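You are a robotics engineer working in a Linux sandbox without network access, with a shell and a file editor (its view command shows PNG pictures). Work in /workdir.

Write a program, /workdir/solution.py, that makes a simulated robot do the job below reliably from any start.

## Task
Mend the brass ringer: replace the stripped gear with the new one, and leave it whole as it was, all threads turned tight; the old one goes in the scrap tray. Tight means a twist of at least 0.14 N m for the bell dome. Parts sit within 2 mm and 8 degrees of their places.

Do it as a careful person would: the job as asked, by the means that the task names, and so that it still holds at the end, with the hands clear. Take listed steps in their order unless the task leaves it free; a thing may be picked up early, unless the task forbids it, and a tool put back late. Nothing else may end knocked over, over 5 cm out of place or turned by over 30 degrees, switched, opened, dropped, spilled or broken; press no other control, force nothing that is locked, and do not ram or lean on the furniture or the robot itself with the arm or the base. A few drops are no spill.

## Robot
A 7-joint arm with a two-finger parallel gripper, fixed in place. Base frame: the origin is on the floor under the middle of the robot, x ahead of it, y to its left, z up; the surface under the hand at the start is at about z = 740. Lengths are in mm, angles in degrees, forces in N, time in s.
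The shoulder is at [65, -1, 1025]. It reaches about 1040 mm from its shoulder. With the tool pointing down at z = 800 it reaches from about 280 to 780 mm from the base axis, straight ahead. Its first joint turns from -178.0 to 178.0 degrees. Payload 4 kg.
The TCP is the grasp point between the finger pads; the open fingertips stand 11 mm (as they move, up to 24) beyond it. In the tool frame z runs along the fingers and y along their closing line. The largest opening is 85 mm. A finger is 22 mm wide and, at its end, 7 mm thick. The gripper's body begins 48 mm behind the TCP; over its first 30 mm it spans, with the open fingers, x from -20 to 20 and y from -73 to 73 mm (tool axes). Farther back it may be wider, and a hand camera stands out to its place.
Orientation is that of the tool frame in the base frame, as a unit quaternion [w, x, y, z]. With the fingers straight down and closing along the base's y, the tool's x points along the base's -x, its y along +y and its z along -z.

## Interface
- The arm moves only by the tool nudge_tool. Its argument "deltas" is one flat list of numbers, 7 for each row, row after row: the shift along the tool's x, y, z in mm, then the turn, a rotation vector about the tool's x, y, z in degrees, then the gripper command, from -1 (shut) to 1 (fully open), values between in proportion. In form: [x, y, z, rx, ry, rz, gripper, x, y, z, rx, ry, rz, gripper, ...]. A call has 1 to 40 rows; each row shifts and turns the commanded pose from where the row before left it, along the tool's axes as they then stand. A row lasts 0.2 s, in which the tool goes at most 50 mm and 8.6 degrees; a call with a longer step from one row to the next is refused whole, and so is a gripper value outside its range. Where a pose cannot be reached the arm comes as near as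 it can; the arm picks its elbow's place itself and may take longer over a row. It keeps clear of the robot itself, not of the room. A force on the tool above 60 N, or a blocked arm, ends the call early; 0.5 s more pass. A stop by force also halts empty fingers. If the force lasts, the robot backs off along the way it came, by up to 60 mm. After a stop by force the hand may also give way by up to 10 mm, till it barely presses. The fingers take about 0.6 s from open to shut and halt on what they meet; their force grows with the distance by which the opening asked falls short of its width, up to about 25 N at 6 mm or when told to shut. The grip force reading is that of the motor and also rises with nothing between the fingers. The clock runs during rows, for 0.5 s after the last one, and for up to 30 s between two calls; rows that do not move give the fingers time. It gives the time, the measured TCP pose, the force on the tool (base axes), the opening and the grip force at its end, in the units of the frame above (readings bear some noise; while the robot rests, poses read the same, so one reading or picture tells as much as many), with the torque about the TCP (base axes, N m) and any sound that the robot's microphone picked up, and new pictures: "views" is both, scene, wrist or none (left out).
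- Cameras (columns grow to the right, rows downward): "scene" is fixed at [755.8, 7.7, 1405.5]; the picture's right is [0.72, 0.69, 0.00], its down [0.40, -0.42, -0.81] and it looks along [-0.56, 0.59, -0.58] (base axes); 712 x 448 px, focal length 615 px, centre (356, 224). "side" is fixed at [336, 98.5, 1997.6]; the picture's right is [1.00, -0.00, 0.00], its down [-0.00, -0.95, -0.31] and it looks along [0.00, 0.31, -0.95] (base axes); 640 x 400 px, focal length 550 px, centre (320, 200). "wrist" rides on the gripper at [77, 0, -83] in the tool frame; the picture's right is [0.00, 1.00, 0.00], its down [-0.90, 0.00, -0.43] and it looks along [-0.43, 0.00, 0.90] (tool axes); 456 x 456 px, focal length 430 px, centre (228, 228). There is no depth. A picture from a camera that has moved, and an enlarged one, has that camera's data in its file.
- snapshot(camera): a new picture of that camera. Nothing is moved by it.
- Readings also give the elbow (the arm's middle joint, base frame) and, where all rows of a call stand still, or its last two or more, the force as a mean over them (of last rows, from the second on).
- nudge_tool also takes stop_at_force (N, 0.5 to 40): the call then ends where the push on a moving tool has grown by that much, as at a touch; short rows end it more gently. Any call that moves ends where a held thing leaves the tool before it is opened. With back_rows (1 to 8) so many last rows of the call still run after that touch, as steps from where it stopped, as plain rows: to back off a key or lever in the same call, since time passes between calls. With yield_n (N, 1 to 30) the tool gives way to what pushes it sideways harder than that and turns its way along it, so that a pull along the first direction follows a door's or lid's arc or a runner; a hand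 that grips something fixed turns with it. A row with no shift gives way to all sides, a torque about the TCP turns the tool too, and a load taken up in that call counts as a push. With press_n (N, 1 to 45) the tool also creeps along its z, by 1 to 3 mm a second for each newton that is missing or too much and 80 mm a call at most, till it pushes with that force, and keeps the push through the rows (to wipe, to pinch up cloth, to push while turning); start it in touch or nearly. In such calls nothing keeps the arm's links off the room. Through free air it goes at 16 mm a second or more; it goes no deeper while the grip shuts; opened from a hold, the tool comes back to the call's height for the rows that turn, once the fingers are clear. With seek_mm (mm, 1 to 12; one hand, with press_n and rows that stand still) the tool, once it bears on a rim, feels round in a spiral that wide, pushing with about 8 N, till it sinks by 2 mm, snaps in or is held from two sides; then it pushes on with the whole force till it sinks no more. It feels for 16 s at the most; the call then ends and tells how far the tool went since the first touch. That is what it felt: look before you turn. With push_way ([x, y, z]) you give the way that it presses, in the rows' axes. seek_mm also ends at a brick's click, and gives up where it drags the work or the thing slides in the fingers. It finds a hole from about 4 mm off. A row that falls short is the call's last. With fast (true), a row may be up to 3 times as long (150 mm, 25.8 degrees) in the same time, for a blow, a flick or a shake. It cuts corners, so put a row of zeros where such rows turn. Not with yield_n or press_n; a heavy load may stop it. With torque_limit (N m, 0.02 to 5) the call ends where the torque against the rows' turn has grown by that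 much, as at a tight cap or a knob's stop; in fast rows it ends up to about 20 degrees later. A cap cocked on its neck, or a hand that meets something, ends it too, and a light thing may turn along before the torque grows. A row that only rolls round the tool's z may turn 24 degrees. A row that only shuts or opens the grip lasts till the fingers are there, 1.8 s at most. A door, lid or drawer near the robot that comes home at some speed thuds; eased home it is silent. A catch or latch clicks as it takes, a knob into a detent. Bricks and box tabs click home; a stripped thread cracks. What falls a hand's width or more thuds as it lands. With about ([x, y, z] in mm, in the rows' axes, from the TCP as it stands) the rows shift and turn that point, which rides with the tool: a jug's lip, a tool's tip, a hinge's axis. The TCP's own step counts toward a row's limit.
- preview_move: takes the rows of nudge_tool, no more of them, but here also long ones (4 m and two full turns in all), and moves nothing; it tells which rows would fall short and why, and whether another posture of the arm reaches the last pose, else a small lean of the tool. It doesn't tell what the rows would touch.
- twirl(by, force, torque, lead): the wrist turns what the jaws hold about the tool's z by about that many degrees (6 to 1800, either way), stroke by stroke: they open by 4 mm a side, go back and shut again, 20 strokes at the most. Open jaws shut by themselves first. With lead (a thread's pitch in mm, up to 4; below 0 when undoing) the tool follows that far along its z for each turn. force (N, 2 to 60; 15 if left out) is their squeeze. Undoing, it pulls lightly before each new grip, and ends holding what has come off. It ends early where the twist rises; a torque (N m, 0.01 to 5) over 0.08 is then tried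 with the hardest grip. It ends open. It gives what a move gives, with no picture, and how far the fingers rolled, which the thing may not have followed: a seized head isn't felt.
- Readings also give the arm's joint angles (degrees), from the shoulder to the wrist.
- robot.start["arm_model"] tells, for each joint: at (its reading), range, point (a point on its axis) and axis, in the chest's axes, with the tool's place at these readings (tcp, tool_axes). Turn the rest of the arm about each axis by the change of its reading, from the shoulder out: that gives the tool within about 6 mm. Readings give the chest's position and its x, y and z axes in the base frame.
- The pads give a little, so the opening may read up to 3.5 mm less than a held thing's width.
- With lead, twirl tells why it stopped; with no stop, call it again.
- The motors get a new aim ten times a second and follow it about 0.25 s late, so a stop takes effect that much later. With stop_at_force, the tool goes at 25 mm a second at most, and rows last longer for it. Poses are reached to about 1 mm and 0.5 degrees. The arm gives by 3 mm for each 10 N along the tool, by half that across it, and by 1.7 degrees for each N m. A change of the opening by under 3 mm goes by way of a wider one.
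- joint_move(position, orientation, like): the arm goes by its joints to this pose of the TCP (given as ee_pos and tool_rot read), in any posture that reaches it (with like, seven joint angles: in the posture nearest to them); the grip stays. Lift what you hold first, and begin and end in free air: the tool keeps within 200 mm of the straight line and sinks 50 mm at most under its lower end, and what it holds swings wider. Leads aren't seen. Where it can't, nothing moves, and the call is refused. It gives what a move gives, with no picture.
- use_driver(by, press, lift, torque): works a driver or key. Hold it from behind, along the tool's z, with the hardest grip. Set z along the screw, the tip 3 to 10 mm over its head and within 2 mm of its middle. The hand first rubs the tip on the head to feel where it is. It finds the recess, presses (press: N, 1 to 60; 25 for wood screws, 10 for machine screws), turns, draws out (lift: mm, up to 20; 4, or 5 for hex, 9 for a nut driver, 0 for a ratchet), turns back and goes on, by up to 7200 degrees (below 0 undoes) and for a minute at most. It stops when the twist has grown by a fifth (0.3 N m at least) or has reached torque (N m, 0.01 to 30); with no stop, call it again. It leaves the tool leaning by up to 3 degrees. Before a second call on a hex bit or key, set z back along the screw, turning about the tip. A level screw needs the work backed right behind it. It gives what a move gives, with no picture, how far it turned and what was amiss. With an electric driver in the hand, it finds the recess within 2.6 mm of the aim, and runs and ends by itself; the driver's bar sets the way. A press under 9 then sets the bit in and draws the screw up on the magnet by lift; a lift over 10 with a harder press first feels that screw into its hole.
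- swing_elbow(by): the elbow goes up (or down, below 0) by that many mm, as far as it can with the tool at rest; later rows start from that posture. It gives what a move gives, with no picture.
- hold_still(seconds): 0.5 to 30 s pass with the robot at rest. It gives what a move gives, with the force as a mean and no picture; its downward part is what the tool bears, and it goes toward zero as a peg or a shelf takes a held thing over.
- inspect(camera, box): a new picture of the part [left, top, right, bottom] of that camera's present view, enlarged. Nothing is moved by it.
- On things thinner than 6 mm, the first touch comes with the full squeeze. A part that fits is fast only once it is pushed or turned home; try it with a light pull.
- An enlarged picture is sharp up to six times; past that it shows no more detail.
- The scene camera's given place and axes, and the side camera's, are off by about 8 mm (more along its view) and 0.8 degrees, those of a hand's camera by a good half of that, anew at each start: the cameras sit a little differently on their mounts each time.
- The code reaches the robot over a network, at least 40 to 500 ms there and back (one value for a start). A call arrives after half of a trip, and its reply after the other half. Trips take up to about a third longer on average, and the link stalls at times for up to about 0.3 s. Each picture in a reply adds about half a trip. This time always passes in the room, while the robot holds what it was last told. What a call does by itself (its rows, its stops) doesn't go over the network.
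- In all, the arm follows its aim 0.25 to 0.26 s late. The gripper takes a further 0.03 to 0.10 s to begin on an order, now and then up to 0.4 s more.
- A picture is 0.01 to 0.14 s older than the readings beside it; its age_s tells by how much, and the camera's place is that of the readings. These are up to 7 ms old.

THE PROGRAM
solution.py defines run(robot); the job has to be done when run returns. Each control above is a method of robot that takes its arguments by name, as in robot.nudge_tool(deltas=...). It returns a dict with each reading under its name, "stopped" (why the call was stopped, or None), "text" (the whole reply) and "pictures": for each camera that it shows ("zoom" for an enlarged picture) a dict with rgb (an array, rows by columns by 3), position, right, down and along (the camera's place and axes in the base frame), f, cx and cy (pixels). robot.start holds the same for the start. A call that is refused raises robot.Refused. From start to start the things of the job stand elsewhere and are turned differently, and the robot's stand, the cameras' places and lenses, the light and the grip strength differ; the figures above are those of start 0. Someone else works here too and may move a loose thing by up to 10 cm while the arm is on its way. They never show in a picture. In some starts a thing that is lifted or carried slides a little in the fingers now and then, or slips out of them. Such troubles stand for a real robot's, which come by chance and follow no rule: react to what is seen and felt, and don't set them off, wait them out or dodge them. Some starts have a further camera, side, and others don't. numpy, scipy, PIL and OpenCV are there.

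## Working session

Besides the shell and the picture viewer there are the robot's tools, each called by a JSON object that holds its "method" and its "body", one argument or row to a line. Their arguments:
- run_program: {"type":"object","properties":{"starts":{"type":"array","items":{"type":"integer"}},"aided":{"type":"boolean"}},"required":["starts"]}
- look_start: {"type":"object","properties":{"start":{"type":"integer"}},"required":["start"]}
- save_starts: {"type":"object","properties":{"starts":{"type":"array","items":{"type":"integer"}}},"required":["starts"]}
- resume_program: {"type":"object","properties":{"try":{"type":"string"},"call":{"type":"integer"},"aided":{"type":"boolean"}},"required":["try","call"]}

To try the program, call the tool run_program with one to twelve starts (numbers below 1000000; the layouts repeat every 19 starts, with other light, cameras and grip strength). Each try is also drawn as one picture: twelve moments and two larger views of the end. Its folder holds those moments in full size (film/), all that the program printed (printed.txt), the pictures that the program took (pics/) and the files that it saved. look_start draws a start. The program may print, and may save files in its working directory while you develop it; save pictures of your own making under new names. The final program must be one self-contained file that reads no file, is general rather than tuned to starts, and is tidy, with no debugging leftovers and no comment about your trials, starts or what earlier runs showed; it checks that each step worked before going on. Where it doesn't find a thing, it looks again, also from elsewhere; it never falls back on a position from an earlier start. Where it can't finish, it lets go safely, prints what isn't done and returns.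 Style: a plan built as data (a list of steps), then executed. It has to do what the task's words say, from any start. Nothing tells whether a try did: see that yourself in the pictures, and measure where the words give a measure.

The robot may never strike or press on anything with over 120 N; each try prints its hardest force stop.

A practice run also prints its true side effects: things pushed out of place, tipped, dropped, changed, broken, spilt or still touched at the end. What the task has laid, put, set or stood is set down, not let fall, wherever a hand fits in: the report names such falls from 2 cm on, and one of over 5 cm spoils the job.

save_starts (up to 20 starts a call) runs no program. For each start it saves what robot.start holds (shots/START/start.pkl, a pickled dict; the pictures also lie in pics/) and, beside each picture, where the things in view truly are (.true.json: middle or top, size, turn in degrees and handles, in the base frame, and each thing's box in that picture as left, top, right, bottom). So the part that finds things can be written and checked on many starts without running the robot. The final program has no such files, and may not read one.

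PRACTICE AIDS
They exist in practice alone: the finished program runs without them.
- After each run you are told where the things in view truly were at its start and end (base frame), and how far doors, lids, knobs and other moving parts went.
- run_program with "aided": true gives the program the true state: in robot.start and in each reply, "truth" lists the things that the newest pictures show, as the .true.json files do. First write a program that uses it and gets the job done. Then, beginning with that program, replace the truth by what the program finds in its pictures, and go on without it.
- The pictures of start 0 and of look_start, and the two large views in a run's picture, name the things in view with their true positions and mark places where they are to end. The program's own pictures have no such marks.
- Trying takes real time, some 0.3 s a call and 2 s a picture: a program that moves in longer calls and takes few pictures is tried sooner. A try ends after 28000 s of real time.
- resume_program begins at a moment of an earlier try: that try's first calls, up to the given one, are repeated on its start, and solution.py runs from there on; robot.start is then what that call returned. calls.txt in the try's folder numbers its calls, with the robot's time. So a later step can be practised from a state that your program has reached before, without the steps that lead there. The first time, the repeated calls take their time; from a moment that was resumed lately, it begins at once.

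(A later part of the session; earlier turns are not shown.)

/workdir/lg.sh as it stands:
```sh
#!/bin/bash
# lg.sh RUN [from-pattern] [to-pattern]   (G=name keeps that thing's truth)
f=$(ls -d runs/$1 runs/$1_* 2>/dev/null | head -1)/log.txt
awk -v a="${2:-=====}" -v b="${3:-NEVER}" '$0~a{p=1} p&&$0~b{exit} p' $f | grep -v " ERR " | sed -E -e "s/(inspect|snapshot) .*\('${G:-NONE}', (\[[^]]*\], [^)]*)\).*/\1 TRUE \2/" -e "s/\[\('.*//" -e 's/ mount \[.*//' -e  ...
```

```bash
cd /workdir && G="new gear" W=200 ./lg.sh 055_start3000 "DROP new gear" | grep -v "^fit " | head -150
```

```text
DROP new gear 14 16 [ 56.35   0.34 113.66]
  #249 690.0 nudge 2  [481.2, -463.6, 853.3] F [-0.1, -0.7, 0.7] gap 24.4 j7 -79.2 j3 15.1  
  #250 691.3 nudge 2  [481.2, -463.6, 853.5] F [-0.6, -0.8, -0.6] gap 13.4 j7 -79.6 j3 15.2  
PRINT fit the new gear: the new gear has left the fingers
  #251 694.5 nudge 13  [468.4, -502.8, 1002.5] F [-0.2, 0.5, 0.1] gap 13.4 j7 -79.0 j3 16.4  
  #252 snapshot TRUE [385.0, -603.0, 746.0], 0, -9.0
  #253 695.8 nudge 2  [424.7, -461.3, 1002.3] F [-0.4, 0.5, -0.3] gap 13.4 j7 -76.1 j3 17.0  
  #254 snapshot TRUE [385.0, -603.0, 746.0], 0, -9.0
  #255 701.4 nudge 23  [481.3, -406.8, 1000.3] F [0.1, -0.6, 0.3] gap 13.4 j7 79.8 j3 -23.6  
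  #256 snapshot TRUE [385.0, -603.0, 746.0], 0, -9.0
  #257 702.9 nudge 2  [524.8, -451.8, 999.2] F [0.2, 0.2, 0.4] gap 13.4 j7 83.4 j3 -21.5  
  #258 snapshot TRUE [385.0, -603.0, 746.0], 0, -9.0
  #259 708.4 nudge 23  [482.1, -462.4, 884.3] F [0.0, -0.3, 0.4] gap 13.4 j7 -81.2 j3 13.1  
  #260 inspect TRUE [385.0, -603.0, 746.0], 0, -9.0
fit_lying new gear -> <[ 497.32 -449.9   752.24] tilt 1.4 to 169 x -3.6 m 0.07> 0.7s
  #261 712.0 nudge 10  [480.6, -463.2, 885.7] F [0.2, 0.9, 0.0] gap 13.4 j7 -14.2 j3 -4.3  
  #262 inspect TRUE [385.0, -603.0, 746.0], 0, -9.0
fit_lying new gear -> <[ 495.9  -457.18  740.3 ] tilt 97.9 to -135 x -55.8 m 0.16> 46.3s
measure  new gear -> None 
  #263 744.9 nudge 10  [367.5, -548.2, 885.4] F [0.1, -0.3, -0.3] gap 13.4 j7 -68.0 j3 12.7  
  #264 inspect TRUE [385.0, -603.0, 746.0], 0, -9.0
fit_lying new gear -> <[ 359.43 -547.45  752.82] tilt 0.2 to -56 x 2.4 m 0.02> 0.6s
  #265 748.5 nudge 10  [367.6, -548.4, 885.7] F [0.1, 1.0, 1.0] gap 13.4 j7 -136.3 j3 28.5  
  #266 inspect TRUE [385.0, -603.0, 746.0], 0, -9.0
fit_lying new gear -> <[ 362.43 -560.52  739.73] tilt 48.6 to -147 x 3.1 m 0.02> 18.6s
measure  new gear -> None 
  #267 771.5 nudge 16  [459.7, -508.5, 999.6] F [-0.3, -0.1, -0.3] gap 13.4 j7 -78.3 j3 17.3  
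  #268 snapshot TRUE [385.0, -603.0, 746.0], 0, -9.0
  #269 772.8 nudge 2  [419.0, -471.9, 1000.3] F [-0.6, 0.7, -0.6] gap 13.4 j7 -75.3 j3 17.7  
  #270 snapshot TRUE [385.0, -603.0, 746.0], 0, -9.0
  #271 775.7 nudge 4  [358.9, -425.1, 887.3] F [0.6, 0.8, -0.6] gap 13.4 j7 -71.0 j3 15.7  
  #272 inspect TRUE [385.0, -603.0, 746.0], 0, -9.0
fit_lying new gear -> <[ 354.25 -420.99  751.81] tilt 0.6 to 110 x -8.3 m 0.04> 0.6s
  #273 779.2 nudge 10  [360.2, -424.9, 884.1] F [-0.4, -0.2, -0.4] gap 13.4 j7 -6.5 j3 -2.7  
  #274 inspect TRUE [385.0, -603.0, 746.0], 0, -9.0
fit_lying new gear -> <[ 353.   -411.35  739.63] tilt 71.1 to 102 x 2.1 m 0.18> 18.0s
measure  new gear -> None 
  #275 800.0 nudge 10  [473.5, -550.1, 884.8] F [0.0, 0.1, 0.1] gap 13.4 j7 -77.6 j3 15.9  
  #276 inspect TRUE [385.0, -603.0, 746.0], 0, -9.0
fit_lying new gear -> <[ 494.48 -568.93  752.23] tilt 2.4 to -149 x -12.8 m 0.06> 0.6s
  #277 803.6 nudge 10  [473.5, -550.0, 885.1] F [0.8, -0.4, 0.4] gap 13.4 j7 -5.2 j3 5.2  
  #278 inspect TRUE [385.0, -603.0, 746.0], 0, -9.0
fit_lying new gear -> <[ 473.95 -572.27  762.25] tilt 73.4 to 132 x 29.3 m 0.09> 18.1s
measure  new gear -> None 
  #279 824.7 nudge 10  [572.4, -460.9, 885.6] F [0.6, -0.1, 0.7] gap 13.4 j7 -88.5 j3 16.6  
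  #280 inspect TRUE [385.0, -603.0, 746.0], 0, -9.0
fit_lying new gear -> <[ 576.85 -468.92  751.86] tilt 1.7 to -13 x -9.9 m 0.04> 0.6s
  #281 828.1 nudge 10  [571.5, -461.1, 885.3] F [0.9, 0.6, -0.3] gap 13.4 j7 -16.1 j3 5.7  
  #282 inspect TRUE [385.0, -603.0, 746.0], 0, -9.0
fit_lying new gear -> <[ 591.29 -483.51  737.62] tilt 84.7 to -50 x 34.2 m 0.09> 18.5s
measure  new gear -> None 
  #283 849.5 nudge 10  [521.9, -423.4, 888.4] F [-0.2, -0.5, -0.1] gap 13.4 j7 -84.4 j3 17.8  
  #284 inspect TRUE [385.0, -603.0, 746.0], 0, -9.0
fit_lying new gear -> <[ 519.79 -426.8   805.72] tilt 177.6 to -95 x 3.5 m 0.14> 0.4s
  #285 852.9 nudge 10  [521.6, -423.6, 887.8] F [1.1, -0.4, 0.3] gap 13.4 j7 -16.8 j3 1.9  
  #286 inspect TRUE [385.0, -603.0, 746.0], 0, -9.0
fit_lying new gear -> <[ 505.87 -419.13  802.65] tilt 113.5 to -110 x -25.8 m 0.31> 34.3s
   colour new gear -0.18 True
measure  new gear -> <[ 505.87 -419.13  802.65] tilt 113.5 to -110 x -25.8 m 0.31> 
choose_grasp  new gear -> <[ 491.53 -398.52  831.34] tilt 138.2 to -24 x -124.2> 
  #287 884.3 nudge 2  [521.7, -423.6, 888.1] F [0.1, -0.7, 0.4] gap 28.4 j7 -16.4 j3 1.8  
  #288 887.8 nudge 14  [449.0, -378.5, 886.6] F [-0.4, -0.8, 0.3] gap 28.4 j7 -25.2 j3 -48.1  
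  #289 888.6 nudge 1  [447.8, -379.0, 883.8] F [0.5, -0.3, 0.2] gap 28.4 j7 -25.2 j3 -48.6  
  #290 891.1 nudge 9 {sf: 6} [474.2, -390.9, 851.2] F [0.7, 0.1, -1.0] gap 28.4 j7 -25.0 j3 -47.1  
  #291 inspect TRUE [385.0, -603.0, 746.0], 0, -9.0
PRINT fit the new gear: the new gear is no longer where it was
  #292 895.9 nudge 15  [506.3, -413.3, 885.2] F [0.3, 0.2, -0.2] gap 28.4 j7 -79.9 j3 24.5  
  #293 inspect TRUE [385.0, -603.0, 746.0], 0, -9.0
fit_lying new gear -> <[ 514.76 -431.87  806.73] tilt 3.5 to 49 x -11.0 m 0.14> 0.6s
  #294 903.4 nudge 30  [505.7, -414.3, 884.2] F [-0.9, 0.3, -0.2] gap 28.4 j7 133.0 j3 -31.0  
  #295 inspect TRUE [385.0, -603.0, 746.0], 0, -9.0
fit_lying new gear -> <[ 504.53 -420.43  808.8 ] tilt 68.4 to -110 x -16.8 m 0.09> 40.3s
measure  new gear -> None 
  #296 941.4 nudge 36  [500.0, -473.8, 1000.3] F [0.1, 0.2, 1.2] gap 28.4 j7 -84.3 j3 12.7  
  #297 snapshot TRUE [385.0, -603.0, 746.0], 0, -9.0
  #298 943.5 nudge 2  [448.9, -423.6, 1000.5] F [0.0, -0.5, -0.7] gap 28.4 j7 -82.8 j3 11.3  
  #299 snapshot TRUE [385.0, -603.0, 746.0], 0, -9.0
  #300 946.8 nudge 5  [472.9, -551.3, 884.3] F [0.3, -0.4, -0.8] gap 28.4 j7 -78.4 j3 11.4  
  #301 inspect TRUE [385.0, -603.0, 746.0], 0, -9.0
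fit_lying new gear -> <[ 478.94 -573.42  750.53] tilt 2.2 to 10 x -9.9 m 0.06> 0.5s
  #302 950.9 nudge 10  [473.4, -550.2, 884.8] F [-1.0, 1.1, 0.3] gap 28.4 j7 -6.3 j3 1.1  
  #303 inspect TRUE [385.0, -603.0, 746.0], 0, -9.0
fit_lying new gear -> <[ 473.33 -573.19  762.23] tilt 73.7 to 132 x 26.9 m 0.16> 17.7s
measure  new gear -> None 
  #304 971.6 nudge 10  [361.5, -423.9, 886.8] F [-1.1, -0.2, -0.2] gap 28.4 j7 -70.6 j3 16.8  
  #305 inspect TRUE [385.0, -603.0, 746.0], 0, -9.0
fit_lying new gear -> <[ 354.89 -421.64  752.16] tilt 1.7 to -155 x 11.2 m 0.03> 0.5s
  #306 975.0 nudge 10  [361.2, -424.4, 885.2] F [-0.2, 0.1, 0.1] gap 28.4 j7 -6.6 j3 -3.1  
  #307 inspect TRUE [385.0, -603.0, 746.0], 0, -9.0
fit_lying new gear -> <[ 352.1  -410.79  737.58] tilt 71.2 to 100 x -5.2 m 0.18> 18.7s
measure  new gear -> None 
  #308 996.5 nudge 10  [570.1, -462.4, 886.0] F [-0.2, -0.3, -0.4] gap 28.4 j7 -88.5 j3 15.7  
  #309 inspect TRUE [385.0, -603.0, 746.0], 0, -9.0
fit_lying new gear -> <[ 581.42 -482.43  750.66] tilt 3.5 to 80 x -9.7 m 0.04> 0.5s
  #310 1000.0 nudge 10  [570.2, -462.7, 885.3] F [0.3, 0.4, -0.3] gap 28.4 j7 -16.1 j3 4.9  
  #311 inspect TRUE [385.0, -603.0, 746.0], 0, -9.0
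fit_lying new gear -> <[ 582.24 -469.78  737.86] tilt 89.0 to -48 x 41.2 m 0.09> 17.4s
measure  new gear -> None 
  #312 1020.3 nudge 10  [521.3, -423.7, 887.9] F [0.9, 0.0, 0.1] gap 28.4 j7 -84.2 j3 17.6  
  #313 inspect TRUE [385.0, -603.0, 746.0], 0, -9.0
fit_lying new gear -> <[ 520.25 -426.11  804.96] tilt 178.4 to 0 x 4.7 m 0.17> 0.5s
  #314 1023.7 nudge 10  [521.3, -423.6, 888.7] F [-0.2, 0.6, 0.5] gap 28.4 j7 -16.8 j3 1.7  
  #315 inspect TRUE [385.0, -603.0, 746.0], 0, -9.0
fit_lying new gear -> <[ 505.69 -418.35  800.84] tilt 113.8 to -110 x -26.1 m 0.29> 27.6s
   colour new gear -0.18 True
measure  new gear -> <[ 505.69 -418.35  800.84] tilt 113.8 to -110 x -26.1 m 0.29> 
choose_grasp  new gear -> <[ 491.33 -397.89  829.56] tilt 138.2 to -24 x 55.8> 
  #316 1055.0 nudge 2  [521.3, -423.6, 888.7] F [-1.1, -0.4, -0.6] gap 28.4 j7 -16.8 j3 1.8  
  #317 1063.0 nudge 37  [447.9, -379.0, 885.1] F [-0.1, -1.1, 0.5] gap 28.4 j7 -151.5 j3 17.0  
  #318 1063.9 nudge 1  [447.9, -378.8, 881.5] F [-0.4, -0.4, -0.1] gap 28.4 j7 -151.5 j3 16.9  
  #319 1066.3 nudge 9 {sf: 6} [473.6, -389.8, 850.4] F [-0.2, -1.2, -0.4] gap 28.4 j7 -147.3 j3 17.1  
  #320 inspect TRUE [385.0, -603.0, 746.0], 0, -9.0
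PRINT fit the new gear: the new gear is no longer where it was
  #321 1075.3 nudge 35  [506.8, -412.9, 886.4] F [-0.6, -0.2, -0.5] gap 28.4 j7 -85.7 j3 14.2  
  #322 inspect TRUE [385.0, -603.0, 746.0], 0, -9.0
fit_lying new gear -> <[ 516.04 -431.82  803.95] tilt 0.8 to 17 x -14.0 m 0.15> 0.6s
  #323 1082.9 nudge 31  [506.4, -413.1, 885.1] F [0.1, 0.9, 0.3] gap 28.4 j7 128.8 j3 -39.6  
  #324 1084.6 swing 0 {'by': 200} [507.0, -413.1, 885.8] F [-0.5, 0.1, 0.3] gap 28.4 j7 139.4 j3 -17.1  
  #325 inspect TRUE [385.0, -603.0, 746.0], 0, -9.0
fit_lying new gear -> <[ 505.09 -420.47  805.35] tilt 114.5 to -110 x -16.0 m 0.07> 41.4s
measure  new gear -> None 
  #326 1123.0 nudge 37  [499.6, -472.9, 999.6] F [-0.3, -0.1, 0.1] gap 28.4 j7 -80.7 j3 25.5  
  #327 snapshot TRUE [385.0, -603.0, 746.0], 0, -9.0
  #328 1125.1 nudge 2  [449.9, -424.3, 999.0] F [0.1, 0.4, 0.3] gap 28.4 j7 -76.2 j3 28.3  
  #329 snapshot TRUE [385.0, -603.0, 746.0], 0, -9.0
  #330 1129.0 nudge 5  [473.8, -551.4, 886.1] F [-0.1, -0.3, 0.6] gap 28.4 j7 -74.8 j3 25.9  
  #331 inspect TRUE [385.0, -603.0, 746.0], 0, -9.0
fit_lying new gear -> <[ 479.45 -573.12  751.33] tilt 2.0 to 155 x -7.6 m 0.08> 0.6s
  #332 1133.1 nudge 10  [473.8, -550.4, 884.9] F [-0.1, 0.3, -0.3] gap 28.4 j7 -2.9 j3 15.1  
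  #333 inspect TRUE [385.0, -603.0, 746.0], 0, -9.0
fit_lying new gear -> <[ 475.55 -553.08  738.5 ] tilt 80.8 to 131 x 8.3 m 0.05> 16.8s
measure  new gear -> None 
  #334 1152.8 nudge 10  [360.9, -422.0, 885.1] F [-0.3, 1.0, -0.1] gap 28.4 j7 -62.1 j3 32.2  
  #335 inspect TRUE [385.0, -603.0, 746.0], 0, -9.0
fit_lying new gear -> <[ 354.58 -421.45  751.57] tilt 1.1 to 69 x 11.1 m 0.04> 0.5s
  #336 1156.1 nudge 10  [361.0, -423.2, 884.3] F [0.2, -0.6, 0.8] gap 28.4 j7 1.8 j3 13.0  
  #337 inspect TRUE [385.0, -603.0, 746.0], 0, -9.0
fit_lying new gear -> <[ 354.32 -412.86  744.54] tilt 69.2 to 101 x 3.8 m 0.14> 17.4s
measure  new gear -> None 
  #338 1176.6 nudge 10  [568.6, -458.4, 884.8] F [0.4, -0.2, -0.7] gap 28.4 j7 -84.5 j3 28.9  
  #339 inspect TRUE [385.0, -603.0, 746.0], 0, -9.0
fit_lying new gear -> <[ 585.11 -475.67  739.57] tilt 175.3 to -69 x -9.1 m 0.05> 0.5s
  #340 1179.9 nudge 10  [567.9, -458.9, 884.3] F [1.1, 1.4, 0.6] gap 28.4 j7 -12.7 j3 17.2  
  #341 inspect TRUE [385.0, -603.0, 746.0], 0, -9.0
fit_lying new gear -> <[ 590.2  -485.95  759.73] tilt 91.9 to -145 x -59.0 m 0.07> 18.1s
measure  new gear -> None 
  #342 1200.9 nudge 10  [520.7, -422.6, 887.6] F [0.8, -0.4, -0.1] gap 28.4 j7 -77.6 j3 32.9  
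  #343 inspect TRUE [385.0, -603.0, 746.0], 0, -9.0
fit_lying new gear -> <[ 520.09 -426.52  805.74] tilt 178.5 to -58 x 6.1 m 0.12> 0.6s
  #344 1204.4 nudge 10  [521.0, -423.0, 887.5] F [1.0, 0.1, -1.0] gap 28.4 j7 -9.7 j3 16.5  
```

```bash
cd /workdir && G="bell striker" W=200 ./lg.sh 055_start3004 "DROP striker" | grep -E "^(measure|PRINT|choose|fit_lying|DROP)|TRUE|STOP" | head -150
```

```text
DROP striker 9 15 [-12.98 -10.8  129.44]
PRINT set the striker aside: the striker has left the fingers
  #79 snapshot TRUE [33.0, 480.0, 758.0], 90, -163.0
  #81 snapshot TRUE [33.0, 480.0, 758.0], 90, -163.0
  #84 snapshot TRUE [33.0, 480.0, 758.0], 90, -163.0
  #86 snapshot TRUE [33.0, 480.0, 758.0], 90, -163.0
fit_lying striker -> <[289.   559.75 820.66] tilt 0.2 to 88 x 49.1 m 0.19> 4.6s
fit_lying striker -> <[285.83 564.14 817.78] tilt 132.6 to 143 x 76.6 m 0.23> 103.9s
measure  striker -> None 
fit_lying striker -> <[286.98 564.54 825.75] tilt 2.9 to 6 x 25.4 m 0.20> 1.3s
fit_lying striker -> <[284.75 563.44 824.22] tilt 84.9 to 31 x -55.1 m 0.20> 33.6s
measure  striker -> None 
  #99 snapshot TRUE [33.0, 480.0, 758.0], 90, -163.0
  #101 inspect TRUE [33.0, 480.0, 758.0], 90, -163.0
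fit_lying striker -> <[245.7  664.25 753.23] tilt 2.6 to 102 x 61.3 m 0.17> 1.3s
  #103 inspect TRUE [33.0, 480.0, 758.0], 90, -163.0
fit_lying striker -> <[242.23 662.61 768.33] tilt 62.5 to 179 x 43.3 m 0.19> 31.0s
measure  striker -> None 
  #105 inspect TRUE [33.0, 480.0, 758.0], 90, -163.0
fit_lying striker -> <[174.97 565.58 754.08] tilt 2.4 to -33 x 90.2 m 0.07> 1.3s
  #107 inspect TRUE [33.0, 480.0, 758.0], 90, -163.0
fit_lying striker -> <[165.03 574.05 760.27] tilt 61.6 to 155 x 23.0 m 0.20> 31.5s
measure  striker -> None 
  #109 inspect TRUE [33.0, 480.0, 758.0], 90, -163.0
fit_lying striker -> <[253.23 548.6  753.37] tilt 1.0 to -27 x 36.2 m 0.18> 1.3s
  #111 inspect TRUE [33.0, 480.0, 758.0], 90, -163.0
fit_lying striker -> <[255.83 532.34 745.13] tilt 70.0 to -86 x 5.5 m 0.17> 31.4s
measure  striker -> None 
  #113 inspect TRUE [33.0, 480.0, 758.0], 90, -163.0
fit_lying striker -> <[282.88 560.57 803.37] tilt 179.3 to -106 x -78.0 m 0.26> 3.0s
  #115 inspect TRUE [33.0, 480.0, 758.0], 90, -163.0
fit_lying striker -> <[286.71 562.82 828.49] tilt 83.9 to 24 x -56.5 m 0.29> 72.7s
measure  striker -> <[286.71 562.82 828.49] tilt 83.9 to 24 x -56.5 m 0.29> 
choose_grasp  striker -> <[286.29 562.63 842.33] tilt 166.1 to -156 x 24.0> 
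  #120 inspect TRUE [33.0, 480.0, 758.0], 90, -163.0
PRINT set the striker aside: the striker is no longer where it was
  #122 inspect TRUE [33.0, 480.0, 758.0], 90, -163.0
fit_lying striker -> <[274.06 568.7  807.15] tilt 176.7 to 176 x 0.0 m 0.24> 4.7s
  #124 inspect TRUE [33.0, 480.0, 758.0], 90, -163.0
fit_lying striker -> <[286.37 561.78 828.23] tilt 82.2 to 25 x -54.3 m 0.29> 101.0s
measure  striker -> <[286.37 561.78 828.23] tilt 82.2 to 25 x -54.3 m 0.29> 
choose_grasp  striker -> <[285.58 561.41 842.04] tilt 167.8 to -155 x -155.3> 
  #129 inspect TRUE [33.0, 480.0, 758.0], 90, -163.0
PRINT set the striker aside: the striker is no longer where it was
  #131 inspect TRUE [33.0, 480.0, 758.0], 90, -163.0
fit_lying striker -> <[274.9  569.99 806.47] tilt 178.6 to -1 x 0.0 m 0.24> 4.2s
  #133 inspect TRUE [33.0, 480.0, 758.0], 90, -163.0
fit_lying striker -> <[290.7  564.09 838.7 ] tilt 85.4 to 30 x -56.2 m 0.21> 99.3s
measure  striker -> None 
  #135 snapshot TRUE [33.0, 480.0, 758.0], 90, -163.0
  #137 snapshot TRUE [33.0, 480.0, 758.0], 90, -163.0
  #139 inspect TRUE [33.0, 480.0, 758.0], 90, -163.0
fit_lying striker -> <[245.81 664.39 753.44] tilt 1.1 to 75 x 55.2 m 0.18> 0.9s
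  #141 inspect TRUE [33.0, 480.0, 758.0], 90, -163.0
fit_lying striker -> <[244.74 663.6  761.54] tilt 61.6 to 173 x 5.9 m 0.22> 28.1s
measure  striker -> None 
  #143 inspect TRUE [33.0, 480.0, 758.0], 90, -163.0
fit_lying striker -> <[385.73 665.79 752.86] tilt 3.9 to 82 x 29.6 m 0.24> 1.3s
  #145 inspect TRUE [33.0, 480.0, 758.0], 90, -163.0
fit_lying striker -> <[389.18 662.3  769.69] tilt 47.1 to -84 x 23.5 m 0.23> 30.1s
measure  striker -> None 
  #147 inspect TRUE [33.0, 480.0, 758.0], 90, -163.0
fit_lying striker -> <[401.43 533.74 753.62] tilt 3.0 to 168 x -63.7 m 0.17> 1.2s
  #149 inspect TRUE [33.0, 480.0, 758.0], 90, -163.0
fit_lying striker -> <[411.78 544.34 763.49] tilt 68.5 to 69 x -7.9 m 0.24> 26.1s
measure  striker -> None 
  #151 inspect TRUE [33.0, 480.0, 758.0], 90, -163.0
fit_lying striker -> <[272.63 567.24 805.23] tilt 178.6 to 18 x -54.0 m 0.23> 2.5s
  #153 inspect TRUE [33.0, 480.0, 758.0], 90, -163.0
fit_lying striker -> <[285.34 562.18 824.82] tilt 86.1 to 29 x -55.7 m 0.30> 62.9s
measure  striker -> <[285.34 562.18 824.82] tilt 86.1 to 29 x -55.7 m 0.30> 
choose_grasp  striker -> <[283.21 560.99 839.02] tilt 173.9 to -151 x 29.3> 
  #158 inspect TRUE [33.0, 480.0, 758.0], 90, -163.0
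PRINT set the striker aside: the striker is no longer where it was
  #160 inspect TRUE [33.0, 480.0, 758.0], 90, -163.0
fit_lying striker -> <[273.05 569.28 805.01] tilt 177.9 to -155 x -18.0 m 0.24> 4.0s
  #162 inspect TRUE [33.0, 480.0, 758.0], 90, -163.0
fit_lying striker -> <[284.88 562.7  823.28] tilt 84.2 to 30 x -55.0 m 0.28> 93.7s
measure  striker -> <[284.88 562.7  823.28] tilt 84.2 to 30 x -55.0 m 0.28> 
choose_grasp  striker -> <[278.05 558.74 837.76] tilt 175.8 to -150 x 30.1> 
  #167 inspect TRUE [33.0, 480.0, 758.0], 90, -163.0
PRINT set the striker aside: the striker is no longer where it was
  #169 inspect TRUE [33.0, 480.0, 758.0], 90, -163.0
fit_lying striker -> <[281.16 560.37 803.44] tilt 177.4 to 126 x 0.0 m 0.20> 3.9s
  #171 inspect TRUE [33.0, 480.0, 758.0], 90, -163.0
fit_lying striker -> <[286.29 561.66 824.52] tilt 85.1 to 24 x -61.9 m 0.30> 91.5s
measure  striker -> <[286.29 561.66 824.52] tilt 85.1 to 24 x -61.9 m 0.30> 
choose_grasp  striker -> <[281.74 559.64 839.67] tilt 164.9 to -156 x -156.0> 
  #176 inspect TRUE [33.0, 480.0, 758.0], 90, -163.0
PRINT set the striker aside: the striker is no longer where it was
  #178 inspect TRUE [33.0, 480.0, 758.0], 90, -163.0
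fit_lying striker -> <[273.74 569.44 804.02] tilt 178.6 to 51 x 42.0 m 0.26> 3.9s
  #180 inspect TRUE [33.0, 480.0, 758.0], 90, -163.0
fit_lying striker -> <[285.49 561.76 824.68] tilt 81.2 to 29 x -54.8 m 0.20> 97.8s
measure  striker -> None 
  #182 snapshot TRUE [33.0, 480.0, 758.0], 90, -163.0
  #184 snapshot TRUE [33.0, 480.0, 758.0], 90, -163.0
  #186 inspect TRUE [33.0, 480.0, 758.0], 90, -163.0
fit_lying striker -> <[243.96 664.92 754.52] tilt 1.4 to -160 x 61.0 m 0.17> 1.1s
  #188 inspect TRUE [33.0, 480.0, 758.0], 90, -163.0
fit_lying striker -> <[248.48 662.71 760.96] tilt 82.9 to -15 x 53.0 m 0.23> 31.6s
measure  striker -> None 
  #190 inspect TRUE [33.0, 480.0, 758.0], 90, -163.0
fit_lying striker -> <[385.6  665.98 752.07] tilt 3.0 to 85 x 29.6 m 0.25> 1.1s
  #192 inspect TRUE [33.0, 480.0, 758.0], 90, -163.0
fit_lying striker -> <[370.94 655.8  764.91] tilt 109.6 to -179 x -140.7 m 0.18> 28.0s
measure  striker -> None 
  #194 inspect TRUE [33.0, 480.0, 758.0], 90, -163.0
fit_lying striker -> <[401.22 535.93 753.81] tilt 3.1 to 138 x -56.8 m 0.16> 1.2s
  #196 inspect TRUE [33.0, 480.0, 758.0], 90, -163.0
fit_lying striker -> <[411.65 542.83 763.74] tilt 51.9 to 63 x -10.8 m 0.17> 29.4s
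measure  striker -> None 
  #198 inspect TRUE [33.0, 480.0, 758.0], 90, -163.0
fit_lying striker -> <[286.5  563.92 819.95] tilt 2.2 to 56 x 24.3 m 0.20> 3.0s
  #200 inspect TRUE [33.0, 480.0, 758.0], 90, -163.0
fit_lying striker -> <[286.43 563.48 827.2 ] tilt 84.3 to 24 x -57.4 m 0.27> 50.8s
measure  striker -> None 
fit_lying striker -> <[436.23 472.32 739.21] tilt 179.2 to 28 x -0.0 m 0.06> 0.8s
fit_lying striker -> <[414.71 456.77 760.72] tilt 103.5 to -96 x -3.8 m 0.16> 17.8s
measure  striker -> None 
fit_lying striker -> <[167.15 553.97 753.16] tilt 1.7 to 155 x 48.4 m 0.12> 0.7s
fit_lying striker -> <[160.54 558.79 740.61] tilt 167.8 to 175 x -178.0 m 0.17> 16.1s
measure  striker -> None 
fit_lying striker -> <[449.76 455.76 739.19] tilt 177.4 to 3 x -24.0 m 0.09> 0.8s
fit_lying striker -> <[445.4  465.42 744.17] tilt 149.9 to 128 x 34.6 m 0.11> 16.4s
measure  striker -> None 
  #219 snapshot TRUE [33.0, 480.0, 758.0], 90, -163.0
  #221 snapshot TRUE [33.0, 480.0, 758.0], 90, -163.0
  #223 inspect TRUE [33.0, 480.0, 758.0], 90, -163.0
fit_lying striker -> <[222.47 383.92 738.37] tilt 177.8 to -130 x -72.0 m 0.09> 0.7s
  #226 inspect TRUE [33.0, 480.0, 758.0], 90, -163.0
fit_lying striker -> <[240.89 376.45 761.2 ] tilt 95.7 to 1 x -170.6 m 0.10> 17.2s
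measure  striker -> None 
  #228 inspect TRUE [33.0, 480.0, 758.0], 90, -163.0
fit_lying striker -> <[263.27 588.98 737.31] tilt 178.5 to 19 x -18.0 m 0.11> 1.0s
  #230 inspect TRUE [33.0, 480.0, 758.0], 90, -163.0
fit_lying striker -> <[255.51 590.21 764.41] tilt 79.7 to -165 x 72.7 m 0.18> 17.9s
measure  striker -> None 
fit_lying striker -> <[638.49 506.71 739.05] tilt 178.6 to -101 x -78.0 m 0.12> 0.7s
fit_lying striker -> <[637.31 503.11 766.62] tilt 49.5 to 93 x 6.0 m 0.18> 18.1s
measure  striker -> None 
fit_lying striker -> <[399.04 490.05 738.73] tilt 178.1 to 43 x 72.0 m 0.09> 1.0s
fit_lying striker -> <[377.62 504.76 752.09] tilt 118.9 to -102 x -143.4 m 0.12> 17.6s
measure  striker -> None 
fit_lying striker -> <[400.03 533.94 753.34] tilt 1.3 to -156 x -58.4 m 0.17> 0.7s
fit_lying striker -> <[411.92 543.93 764.12] tilt 68.7 to 67 x -10.1 m 0.20> 16.3s
measure  striker -> None 
fit_lying striker -> <[300.06 673.98 752.99] tilt 1.4 to -169 x -67.4 m 0.12> 0.8s
fit_lying striker -> <[302.28 674.2  771.91] tilt 90.7 to -176 x 95.6 m 0.15> 17.1s
measure  striker -> None 
```

```bash
cd /workdir && G="new gear" W=200 ./lg.sh 055_start3011 "DROP new gear" | grep -E "^(measure|PRINT|choose|DROP|free|held|see_held)|STOP" | head -70; G="bell striker" W=200 ./lg.sh 055_start3004 "#219 snap" | grep -E "^(measure|PRINT|choose|DROP)|STOP|nudge" | head -80
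```

```text
DROP new gear 9 13 [  6.79 -70.73 105.83]
PRINT fit the new gear: the new gear has left the fingers
measure  new gear -> <[238.55 444.61 752.72] tilt 0.1 to -61 x -8.9 m 0.96> 
choose_grasp  new gear -> <[238.56 439.61 770.37] tilt 180.0 to 0 x -89.9> 
held_squarely  new gear -> True 
see_held  -> <[246.45 517.26 852.93] tilt 0.8 to 77 x 65.8> 
held_squarely  new gear -> False 
PRINT fit the new gear: the new gear has shifted in the fingers
held_squarely  new gear -> False 
free_spot  new gear -> [-33.45 511.63 739.94] 
choose_setting  new gear -> <[-24.04 516.71 768.92] tilt 170.0 to -150 x 30.1> 
  #234 574.2 nudge 15 {sf: 3} [-24.8, 517.1, 769.1] F [0.9, -0.7, 0.4] gap 17.0 j7 -67.0 j3 -14.2  STOP 12
measure  new gear -> <[-33.15 511.65 752.61] tilt 0.2 to -133 x 6.0 m 0.98> 
choose_grasp  new gear -> <[-29.56 511.66 769.43] tilt 170.0 to -180 x 0.1> 
held_squarely  new gear -> False 
free_spot  new gear -> [-33.45 511.63 739.94] 
choose_setting  new gear -> <[-30.33 511.58 768.33] tilt 170.0 to -180 x 0.1> 
  #248 601.6 nudge 15 {sf: 3} [-31.1, 512.3, 768.9] F [-0.3, -0.2, 0.3] gap 17.2 j7 -89.7 j3 -8.1  STOP 13
measure  new gear -> <[-33.31 512.11 752.58] tilt 0.1 to -175 x 5.6 m 0.98> 
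choose_grasp  new gear -> <[-29.72 512.12 769.4 ] tilt 170.0 to -180 x 0.1> 
held_squarely  new gear -> False 
free_spot  new gear -> [ -5.45 468.63 739.94] 
choose_setting  new gear -> <[ -1.69 468.65 768.6 ] tilt 170.0 to -180 x 0.1> 
  #262 628.8 nudge 15 {sf: 3} [-1.9, 468.8, 769.0] F [-0.3, -0.5, -0.4] gap 17.0 j7 -85.4 j3 -8.5  STOP 13
measure  new gear -> <[ -5.1  468.09 752.9 ] tilt 0.2 to 163 x 5.4 m 0.98> 
choose_grasp  new gear -> <[ -1.5  468.1  769.72] tilt 170.0 to -180 x 0.1> 
held_squarely  new gear -> False 
free_spot  new gear -> [-33.45 511.63 739.94] 
choose_setting  new gear -> <[-29.69 511.64 768.54] tilt 170.0 to -180 x 0.1> 
  #276 656.0 nudge 15 {sf: 3} [-30.5, 511.6, 769.2] F [-0.5, 0.4, -0.3] gap 17.2 j7 -88.5 j3 -6.8  STOP 13
measure  new gear -> <[-33.71 511.61 753.09] tilt 0.1 to -121 x -9.8 m 0.99> 
choose_grasp  new gear -> <[-30.12 511.62 769.91] tilt 170.0 to -180 x 0.1> 
held_squarely  new gear -> False 
free_spot  new gear -> [-43.45 537.63 739.94] 
choose_setting  new gear -> <[-39.75 537.63 769.05] tilt 170.0 to -180 x 0.1> 
  #291 684.1 nudge 15 {sf: 3} [-40.7, 537.8, 769.7] F [0.2, 0.0, -0.1] gap 17.3 j7 -89.4 j3 -5.8  STOP 12
measure  new gear -> <[-43.6  537.82 752.68] tilt 0.1 to -144 x -10.2 m 0.99> 
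choose_grasp  new gear -> <[-40.01 537.83 769.5 ] tilt 170.0 to -180 x 0.1> 
held_squarely  new gear -> False 
free_spot  new gear -> [ -5.45 468.63 739.94] 
choose_setting  new gear -> <[ -1.61 468.59 768.04] tilt 170.0 to -180 x 0.1> 
  #306 712.9 nudge 15 {sf: 3} [-1.1, 469.4, 768.8] F [-0.1, 0.2, -0.3] gap 17.2 j7 -83.5 j3 -7.0  STOP 12
PRINT fit the new gear: the new gear is not the right way up
measure  new gear -> <[ -4.5  468.79 752.61] tilt 0.1 to -167 x -9.9 m 0.98> 
choose_grasp  new gear -> <[ -0.91 468.8  769.43] tilt 170.0 to -180 x 0.1> 
held_squarely  new gear -> False 
free_spot  new gear -> [-33.45 511.63 739.94] 
choose_setting  new gear -> <[-29.65 511.64 768.45] tilt 170.0 to -180 x 0.1> 
  #320 740.2 nudge 15 {sf: 3} [-30.5, 512.2, 768.7] F [0.5, 0.6, 0.6] gap 17.3 j7 -87.3 j3 -5.5  STOP 13
measure  new gear -> <[-33.9  512.1  752.55] tilt 0.1 to 174 x -10.3 m 0.99> 
choose_grasp  new gear -> <[-30.31 512.11 769.37] tilt 170.0 to -180 x 0.1> 
held_squarely  new gear -> False 
free_spot  new gear -> [-33.45 511.63 739.94] 
choose_setting  new gear -> <[-30.08 511.66 768.09] tilt 170.0 to -180 x 0.1> 
  #335 768.4 nudge 15 {sf: 3} [-30.4, 512.0, 768.7] F [0.1, -0.2, 0.7] gap 17.1 j7 -87.1 j3 -5.1  STOP 13
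measure  new gear -> <[-33.13 511.39 752.78] tilt 0.1 to -162 x 4.5 m 0.98> 
choose_grasp  new gear -> <[-29.54 511.39 769.6 ] tilt 170.0 to -180 x 0.1> 
held_squarely  new gear -> False 
free_spot  new gear -> [ -5.45 468.63 739.94] 
choose_setting  new gear -> <[ -2.55 468.63 768.04] tilt 170.0 to -180 x 0.1> 
  #349 795.8 nudge 15 {sf: 3} [-3.8, 469.9, 768.6] F [-0.6, 0.2, 0.7] gap 17.1 j7 -82.8 j3 -6.0  STOP 13
measure  new gear -> <[ -6.39 468.93 752.53] tilt 0.1 to -176 x 4.4 m 0.98> 
choose_grasp  new gear -> <[ -2.81 468.93 769.35] tilt 170.0 to -180 x 0.1> 
held_squarely  new gear -> False 
free_spot  new gear -> [-33.45 511.63 739.94] 
choose_setting  new gear -> <[-29.49 511.65 767.98] tilt 170.0 to -180 x 0.1> 
  #363 822.8 nudge 15 {sf: 3} [-30.3, 511.3, 768.0] F [-0.4, 0.3, -0.4] gap 17.3 j7 -87.9 j3 -6.1  STOP 12
measure  new gear -> <[-33.78 511.02 752.69] tilt 0.1 to -175 x 3.8 m 0.99> 
choose_grasp  new gear -> <[-30.19 511.02 769.51] tilt 170.0 to -180 x 0.1> 
held_squarely  new gear -> False 
  #220 1123.7 nudge 3  [400.0, 400.6, 999.8] F [-0.1, 0.5, 0.4] gap 50.5 j7 -39.9 j3 21.9  
  #222 1126.3 nudge 6  [218.1, 385.4, 885.7] F [0.5, 0.6, 0.5] gap 50.5 j7 -56.2 j3 19.7  
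  #224 1129.8 nudge 10  [217.5, 385.2, 885.3] F [-0.2, 0.0, 0.8] gap 50.5 j7 -119.5 j3 39.8  
measure  striker -> None 
  #227 1152.1 nudge 17  [271.1, 593.5, 883.8] F [-0.7, -0.2, 0.0] gap 50.5 j7 -10.7 j3 -2.1  
  #229 1156.0 nudge 10  [270.4, 594.1, 883.6] F [0.1, -0.1, -0.2] gap 50.5 j7 56.8 j3 -18.9  
measure  striker -> None 
  #231 1176.7 nudge 12  [319.6, 399.2, 999.0] F [0.1, -0.3, 0.1] gap 50.5 j7 109.9 j3 -33.6  
  #233 1178.2 nudge 3  [320.0, 480.4, 1000.1] F [0.4, 0.6, -0.4] gap 50.5 j7 105.6 j3 -31.9  
  #235 1184.3 nudge 23  [579.5, 452.0, 883.2] F [-0.4, -0.2, -0.2] gap 50.5 j7 -38.4 j3 7.9  
  #237 1187.9 nudge 10  [579.2, 453.0, 883.6] F [-0.3, -0.7, 0.2] gap 50.5 j7 -110.5 j3 18.4  
measure  striker -> None 
  #239 1209.7 nudge 16  [400.3, 554.8, 999.4] F [-0.3, -0.6, 0.3] gap 50.5 j7 -56.0 j3 7.2  
  #241 1210.7 nudge 1  [431.7, 531.1, 999.4] F [0.3, 0.1, 0.1] gap 50.5 j7 -52.4 j3 6.9  
  #243 1213.0 nudge 4  [391.2, 496.8, 885.6] F [-0.2, -1.1, 0.7] gap 50.5 j7 -51.2 j3 8.6  
  #245 1217.0 nudge 10  [391.4, 497.3, 885.1] F [-0.1, -0.2, 0.5] gap 50.5 j7 -117.6 j3 25.8  
measure  striker -> None 
  #247 1237.0 nudge 10  [396.9, 543.9, 883.7] F [-0.4, -0.4, -0.5] gap 50.5 j7 -53.9 j3 8.4  
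  #249 1240.6 nudge 10  [396.1, 543.7, 884.1] F [-0.4, 0.4, 0.3] gap 50.5 j7 -122.7 j3 23.8  
measure  striker -> None 
  #251 1259.4 nudge 10  [289.1, 648.0, 883.7] F [0.5, -0.4, 0.2] gap 50.5 j7 -67.1 j3 9.7  
  #253 1263.2 nudge 10  [288.9, 648.0, 885.1] F [-0.4, -0.6, -0.3] gap 50.5 j7 -138.7 j3 22.2  
measure  striker -> None 
  #255 1288.2 nudge 38  [378.5, 565.4, 998.6] F [-0.6, -0.4, -0.4] gap 50.5 j7 115.4 j3 -17.4  
  #257 1289.3 nudge 1  [347.8, 580.1, 1000.4] F [0.7, 0.2, 0.1] gap 50.5 j7 112.0 j3 -17.3  
  #259 1295.7 nudge 25  [574.0, 458.5, 884.7] F [-0.2, 0.0, 0.9] gap 50.5 j7 -52.7 j3 13.2  
  #261 1299.3 nudge 10  [573.6, 458.3, 884.4] F [-0.6, 0.1, 0.7] gap 50.5 j7 -125.0 j3 23.3  
measure  striker -> None 
  #263 1318.5 nudge 12  [571.9, 418.7, 884.4] F [1.1, 0.3, 1.1] gap 50.5 j7 -34.8 j3 9.7  
  #265 1322.2 nudge 10  [571.5, 418.7, 884.9] F [0.5, -1.1, 0.0] gap 50.5 j7 -105.0 j3 23.3  
measure  striker -> None 
  #267 1343.1 nudge 10  [583.2, 443.1, 883.7] F [1.1, -0.5, 0.1] gap 50.5 j7 -36.6 j3 9.9  
  #269 1347.0 nudge 10  [583.8, 443.3, 884.2] F [0.4, -0.7, 0.7] gap 50.5 j7 -108.3 j3 22.7  
measure  striker -> None 
  #271 1373.5 nudge 16  [238.2, 479.3, 999.7] F [0.3, 0.2, -0.3] gap 50.5 j7 -65.4 j3 8.3  
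  #273 1375.0 nudge 3  [241.3, 399.3, 1000.7] F [0.9, -0.5, 0.6] gap 50.5 j7 -61.7 j3 8.3  
  #275 1378.6 nudge 6  [179.3, 542.2, 885.0] F [-0.3, 0.2, 0.0] gap 50.5 j7 -73.4 j3 6.1  
  #277 1382.6 nudge 10  [178.3, 542.1, 885.0] F [0.3, -0.4, -0.1] gap 50.5 j7 -9.2 j3 -13.2  
measure  striker -> None 
  #279 1404.3 nudge 10  [108.1, 385.8, 884.9] F [0.2, 0.0, 0.1] gap 50.5 j7 -79.9 j3 4.6  
  #281 1408.0 nudge 10  [108.9, 386.1, 885.1] F [0.9, 0.4, 0.6] gap 50.5 j7 -14.7 j3 -13.5  
measure  striker -> None 
  #283 1430.0 nudge 10  [194.0, 380.6, 884.8] F [-1.4, -0.7, -0.4] gap 50.5 j7 -66.4 j3 6.0  
  #285 1433.5 nudge 10  [194.2, 380.7, 885.0] F [-0.5, 0.9, -0.6] gap 50.5 j7 -129.7 j3 26.6  
measure  striker -> None 
  #287 1459.6 nudge 38  [160.1, 400.0, 1000.6] F [0.1, 0.3, -0.7] gap 50.5 j7 112.4 j3 23.7  
  #289 1461.1 nudge 3  [159.4, 480.0, 998.9] F [0.0, 0.3, -1.3] gap 50.5 j7 111.5 j3 23.0  
  #291 1467.2 nudge 23  [179.7, 556.8, 883.5] F [0.4, 0.1, -0.3] gap 50.5 j7 -46.3 j3 60.5  
  #294 1473.0 nudge 10  [179.7, 556.8, 885.9] F [-0.3, 0.2, -0.7] gap 50.5 j7 -1.0 j3 3.0  
measure  striker -> None 
  #296 1493.7 nudge 2  [238.0, 582.4, 885.9] F [-0.2, -0.6, 0.0] gap 50.5 j7 17.1 j3 -1.1  
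  #298 1498.1 nudge 12  [238.7, 582.6, 886.5] F [-0.6, -0.2, -0.1] gap 50.5 j7 -62.5 j3 20.3  
measure  striker -> None 
  #300 1518.5 nudge 2  [302.5, 575.1, 885.5] F [0.2, -0.3, -0.5] gap 50.5 j7 -57.3 j3 19.7  
  #302 1523.1 nudge 10  [303.5, 575.0, 885.6] F [0.8, 0.1, -0.4] gap 50.5 j7 -125.3 j3 36.2  
measure  striker -> <[310.43 564.29 763.25] tilt 98.4 to -87 x 3.0 m 0.28> 
choose_grasp  striker -> <[311.1  549.21 766.01] tilt 111.6 to 93 x 92.6> 
  #304 1548.4 nudge 2  [303.4, 575.0, 885.7] F [0.9, 0.2, -0.1] gap 50.5 j7 -125.3 j3 36.2  
  #305 1555.0 nudge 30  [313.1, 484.6, 886.5] F [0.0, -0.5, 0.2] gap 50.5 j7 63.7 j3 -64.3  
  #306 1556.5 nudge 4  [313.6, 483.3, 792.4] F [0.6, 0.0, 0.9] gap 50.5 j7 70.2 j3 -57.3  
  #307 1559.0 nudge 9 {sf: 6} [311.7, 524.1, 776.9] F [-0.1, -0.7, 0.5] gap 50.5 j7 69.3 j3 -57.3  
  #309 1561.4 nudge 9 {sf: 4} [310.4, 538.4, 770.1] F [-1.2, -0.4, -2.6] gap 50.5 j7 68.9 j3 -57.1  STOP 7
PRINT set the striker aside: the fingers met something on their way to the striker
  #310 1569.3 nudge 36  [310.8, 571.0, 886.5] F [0.1, 0.2, -0.6] gap 50.5 j7 -56.5 j3 20.3  
  #312 1574.5 nudge 10  [310.5, 569.8, 885.9] F [-0.6, -0.3, 0.1] gap 50.5 j7 -124.0 j3 36.8  
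measure  striker -> <[308.83 565.04 762.87] tilt 99.5 to -87 x 1.2 m 0.30> 
choose_grasp  striker -> <[309.62 549.92 765.32] tilt 110.5 to 93 x 93.0> 
  #314 1605.8 nudge 2  [310.7, 569.8, 886.2] F [-0.5, 0.6, -0.3] gap 50.5 j7 -123.9 j3 36.8  
  #315 1612.5 nudge 30  [312.8, 483.9, 885.5] F [-0.5, -0.7, -0.6] gap 50.5 j7 68.4 j3 -66.0  
  #316 1614.0 nudge 4  [312.9, 483.9, 789.4] F [0.0, 0.1, 0.0] gap 50.5 j7 73.8 j3 -58.8  
  #317 1616.4 nudge 9 {sf: 6} [310.8, 522.8, 775.5] F [-0.2, -0.3, -0.1] gap 50.5 j7 72.9 j3 -59.0  
  #319 1618.8 nudge 9 {sf: 4} [310.6, 539.1, 768.5] F [0.0, -0.6, -2.0] gap 50.5 j7 72.4 j3 -59.1  STOP 7
PRINT set the striker aside: the fingers met something on their way to the striker
  #320 1623.5 nudge 20  [314.2, 474.1, 1002.3] F [0.5, -0.1, 0.1] gap 50.5 j7 56.5 j3 -77.4  
  #321 1624.8 nudge 2  [314.0, 473.7, 1001.6] F [-0.5, 0.2, 0.4] gap 85.1 j7 56.5 j3 -77.3  
PRINT Not done: set the striker aside; put the stripped gear in the scrap tray; inspect the bare pin; fit the new gear
```

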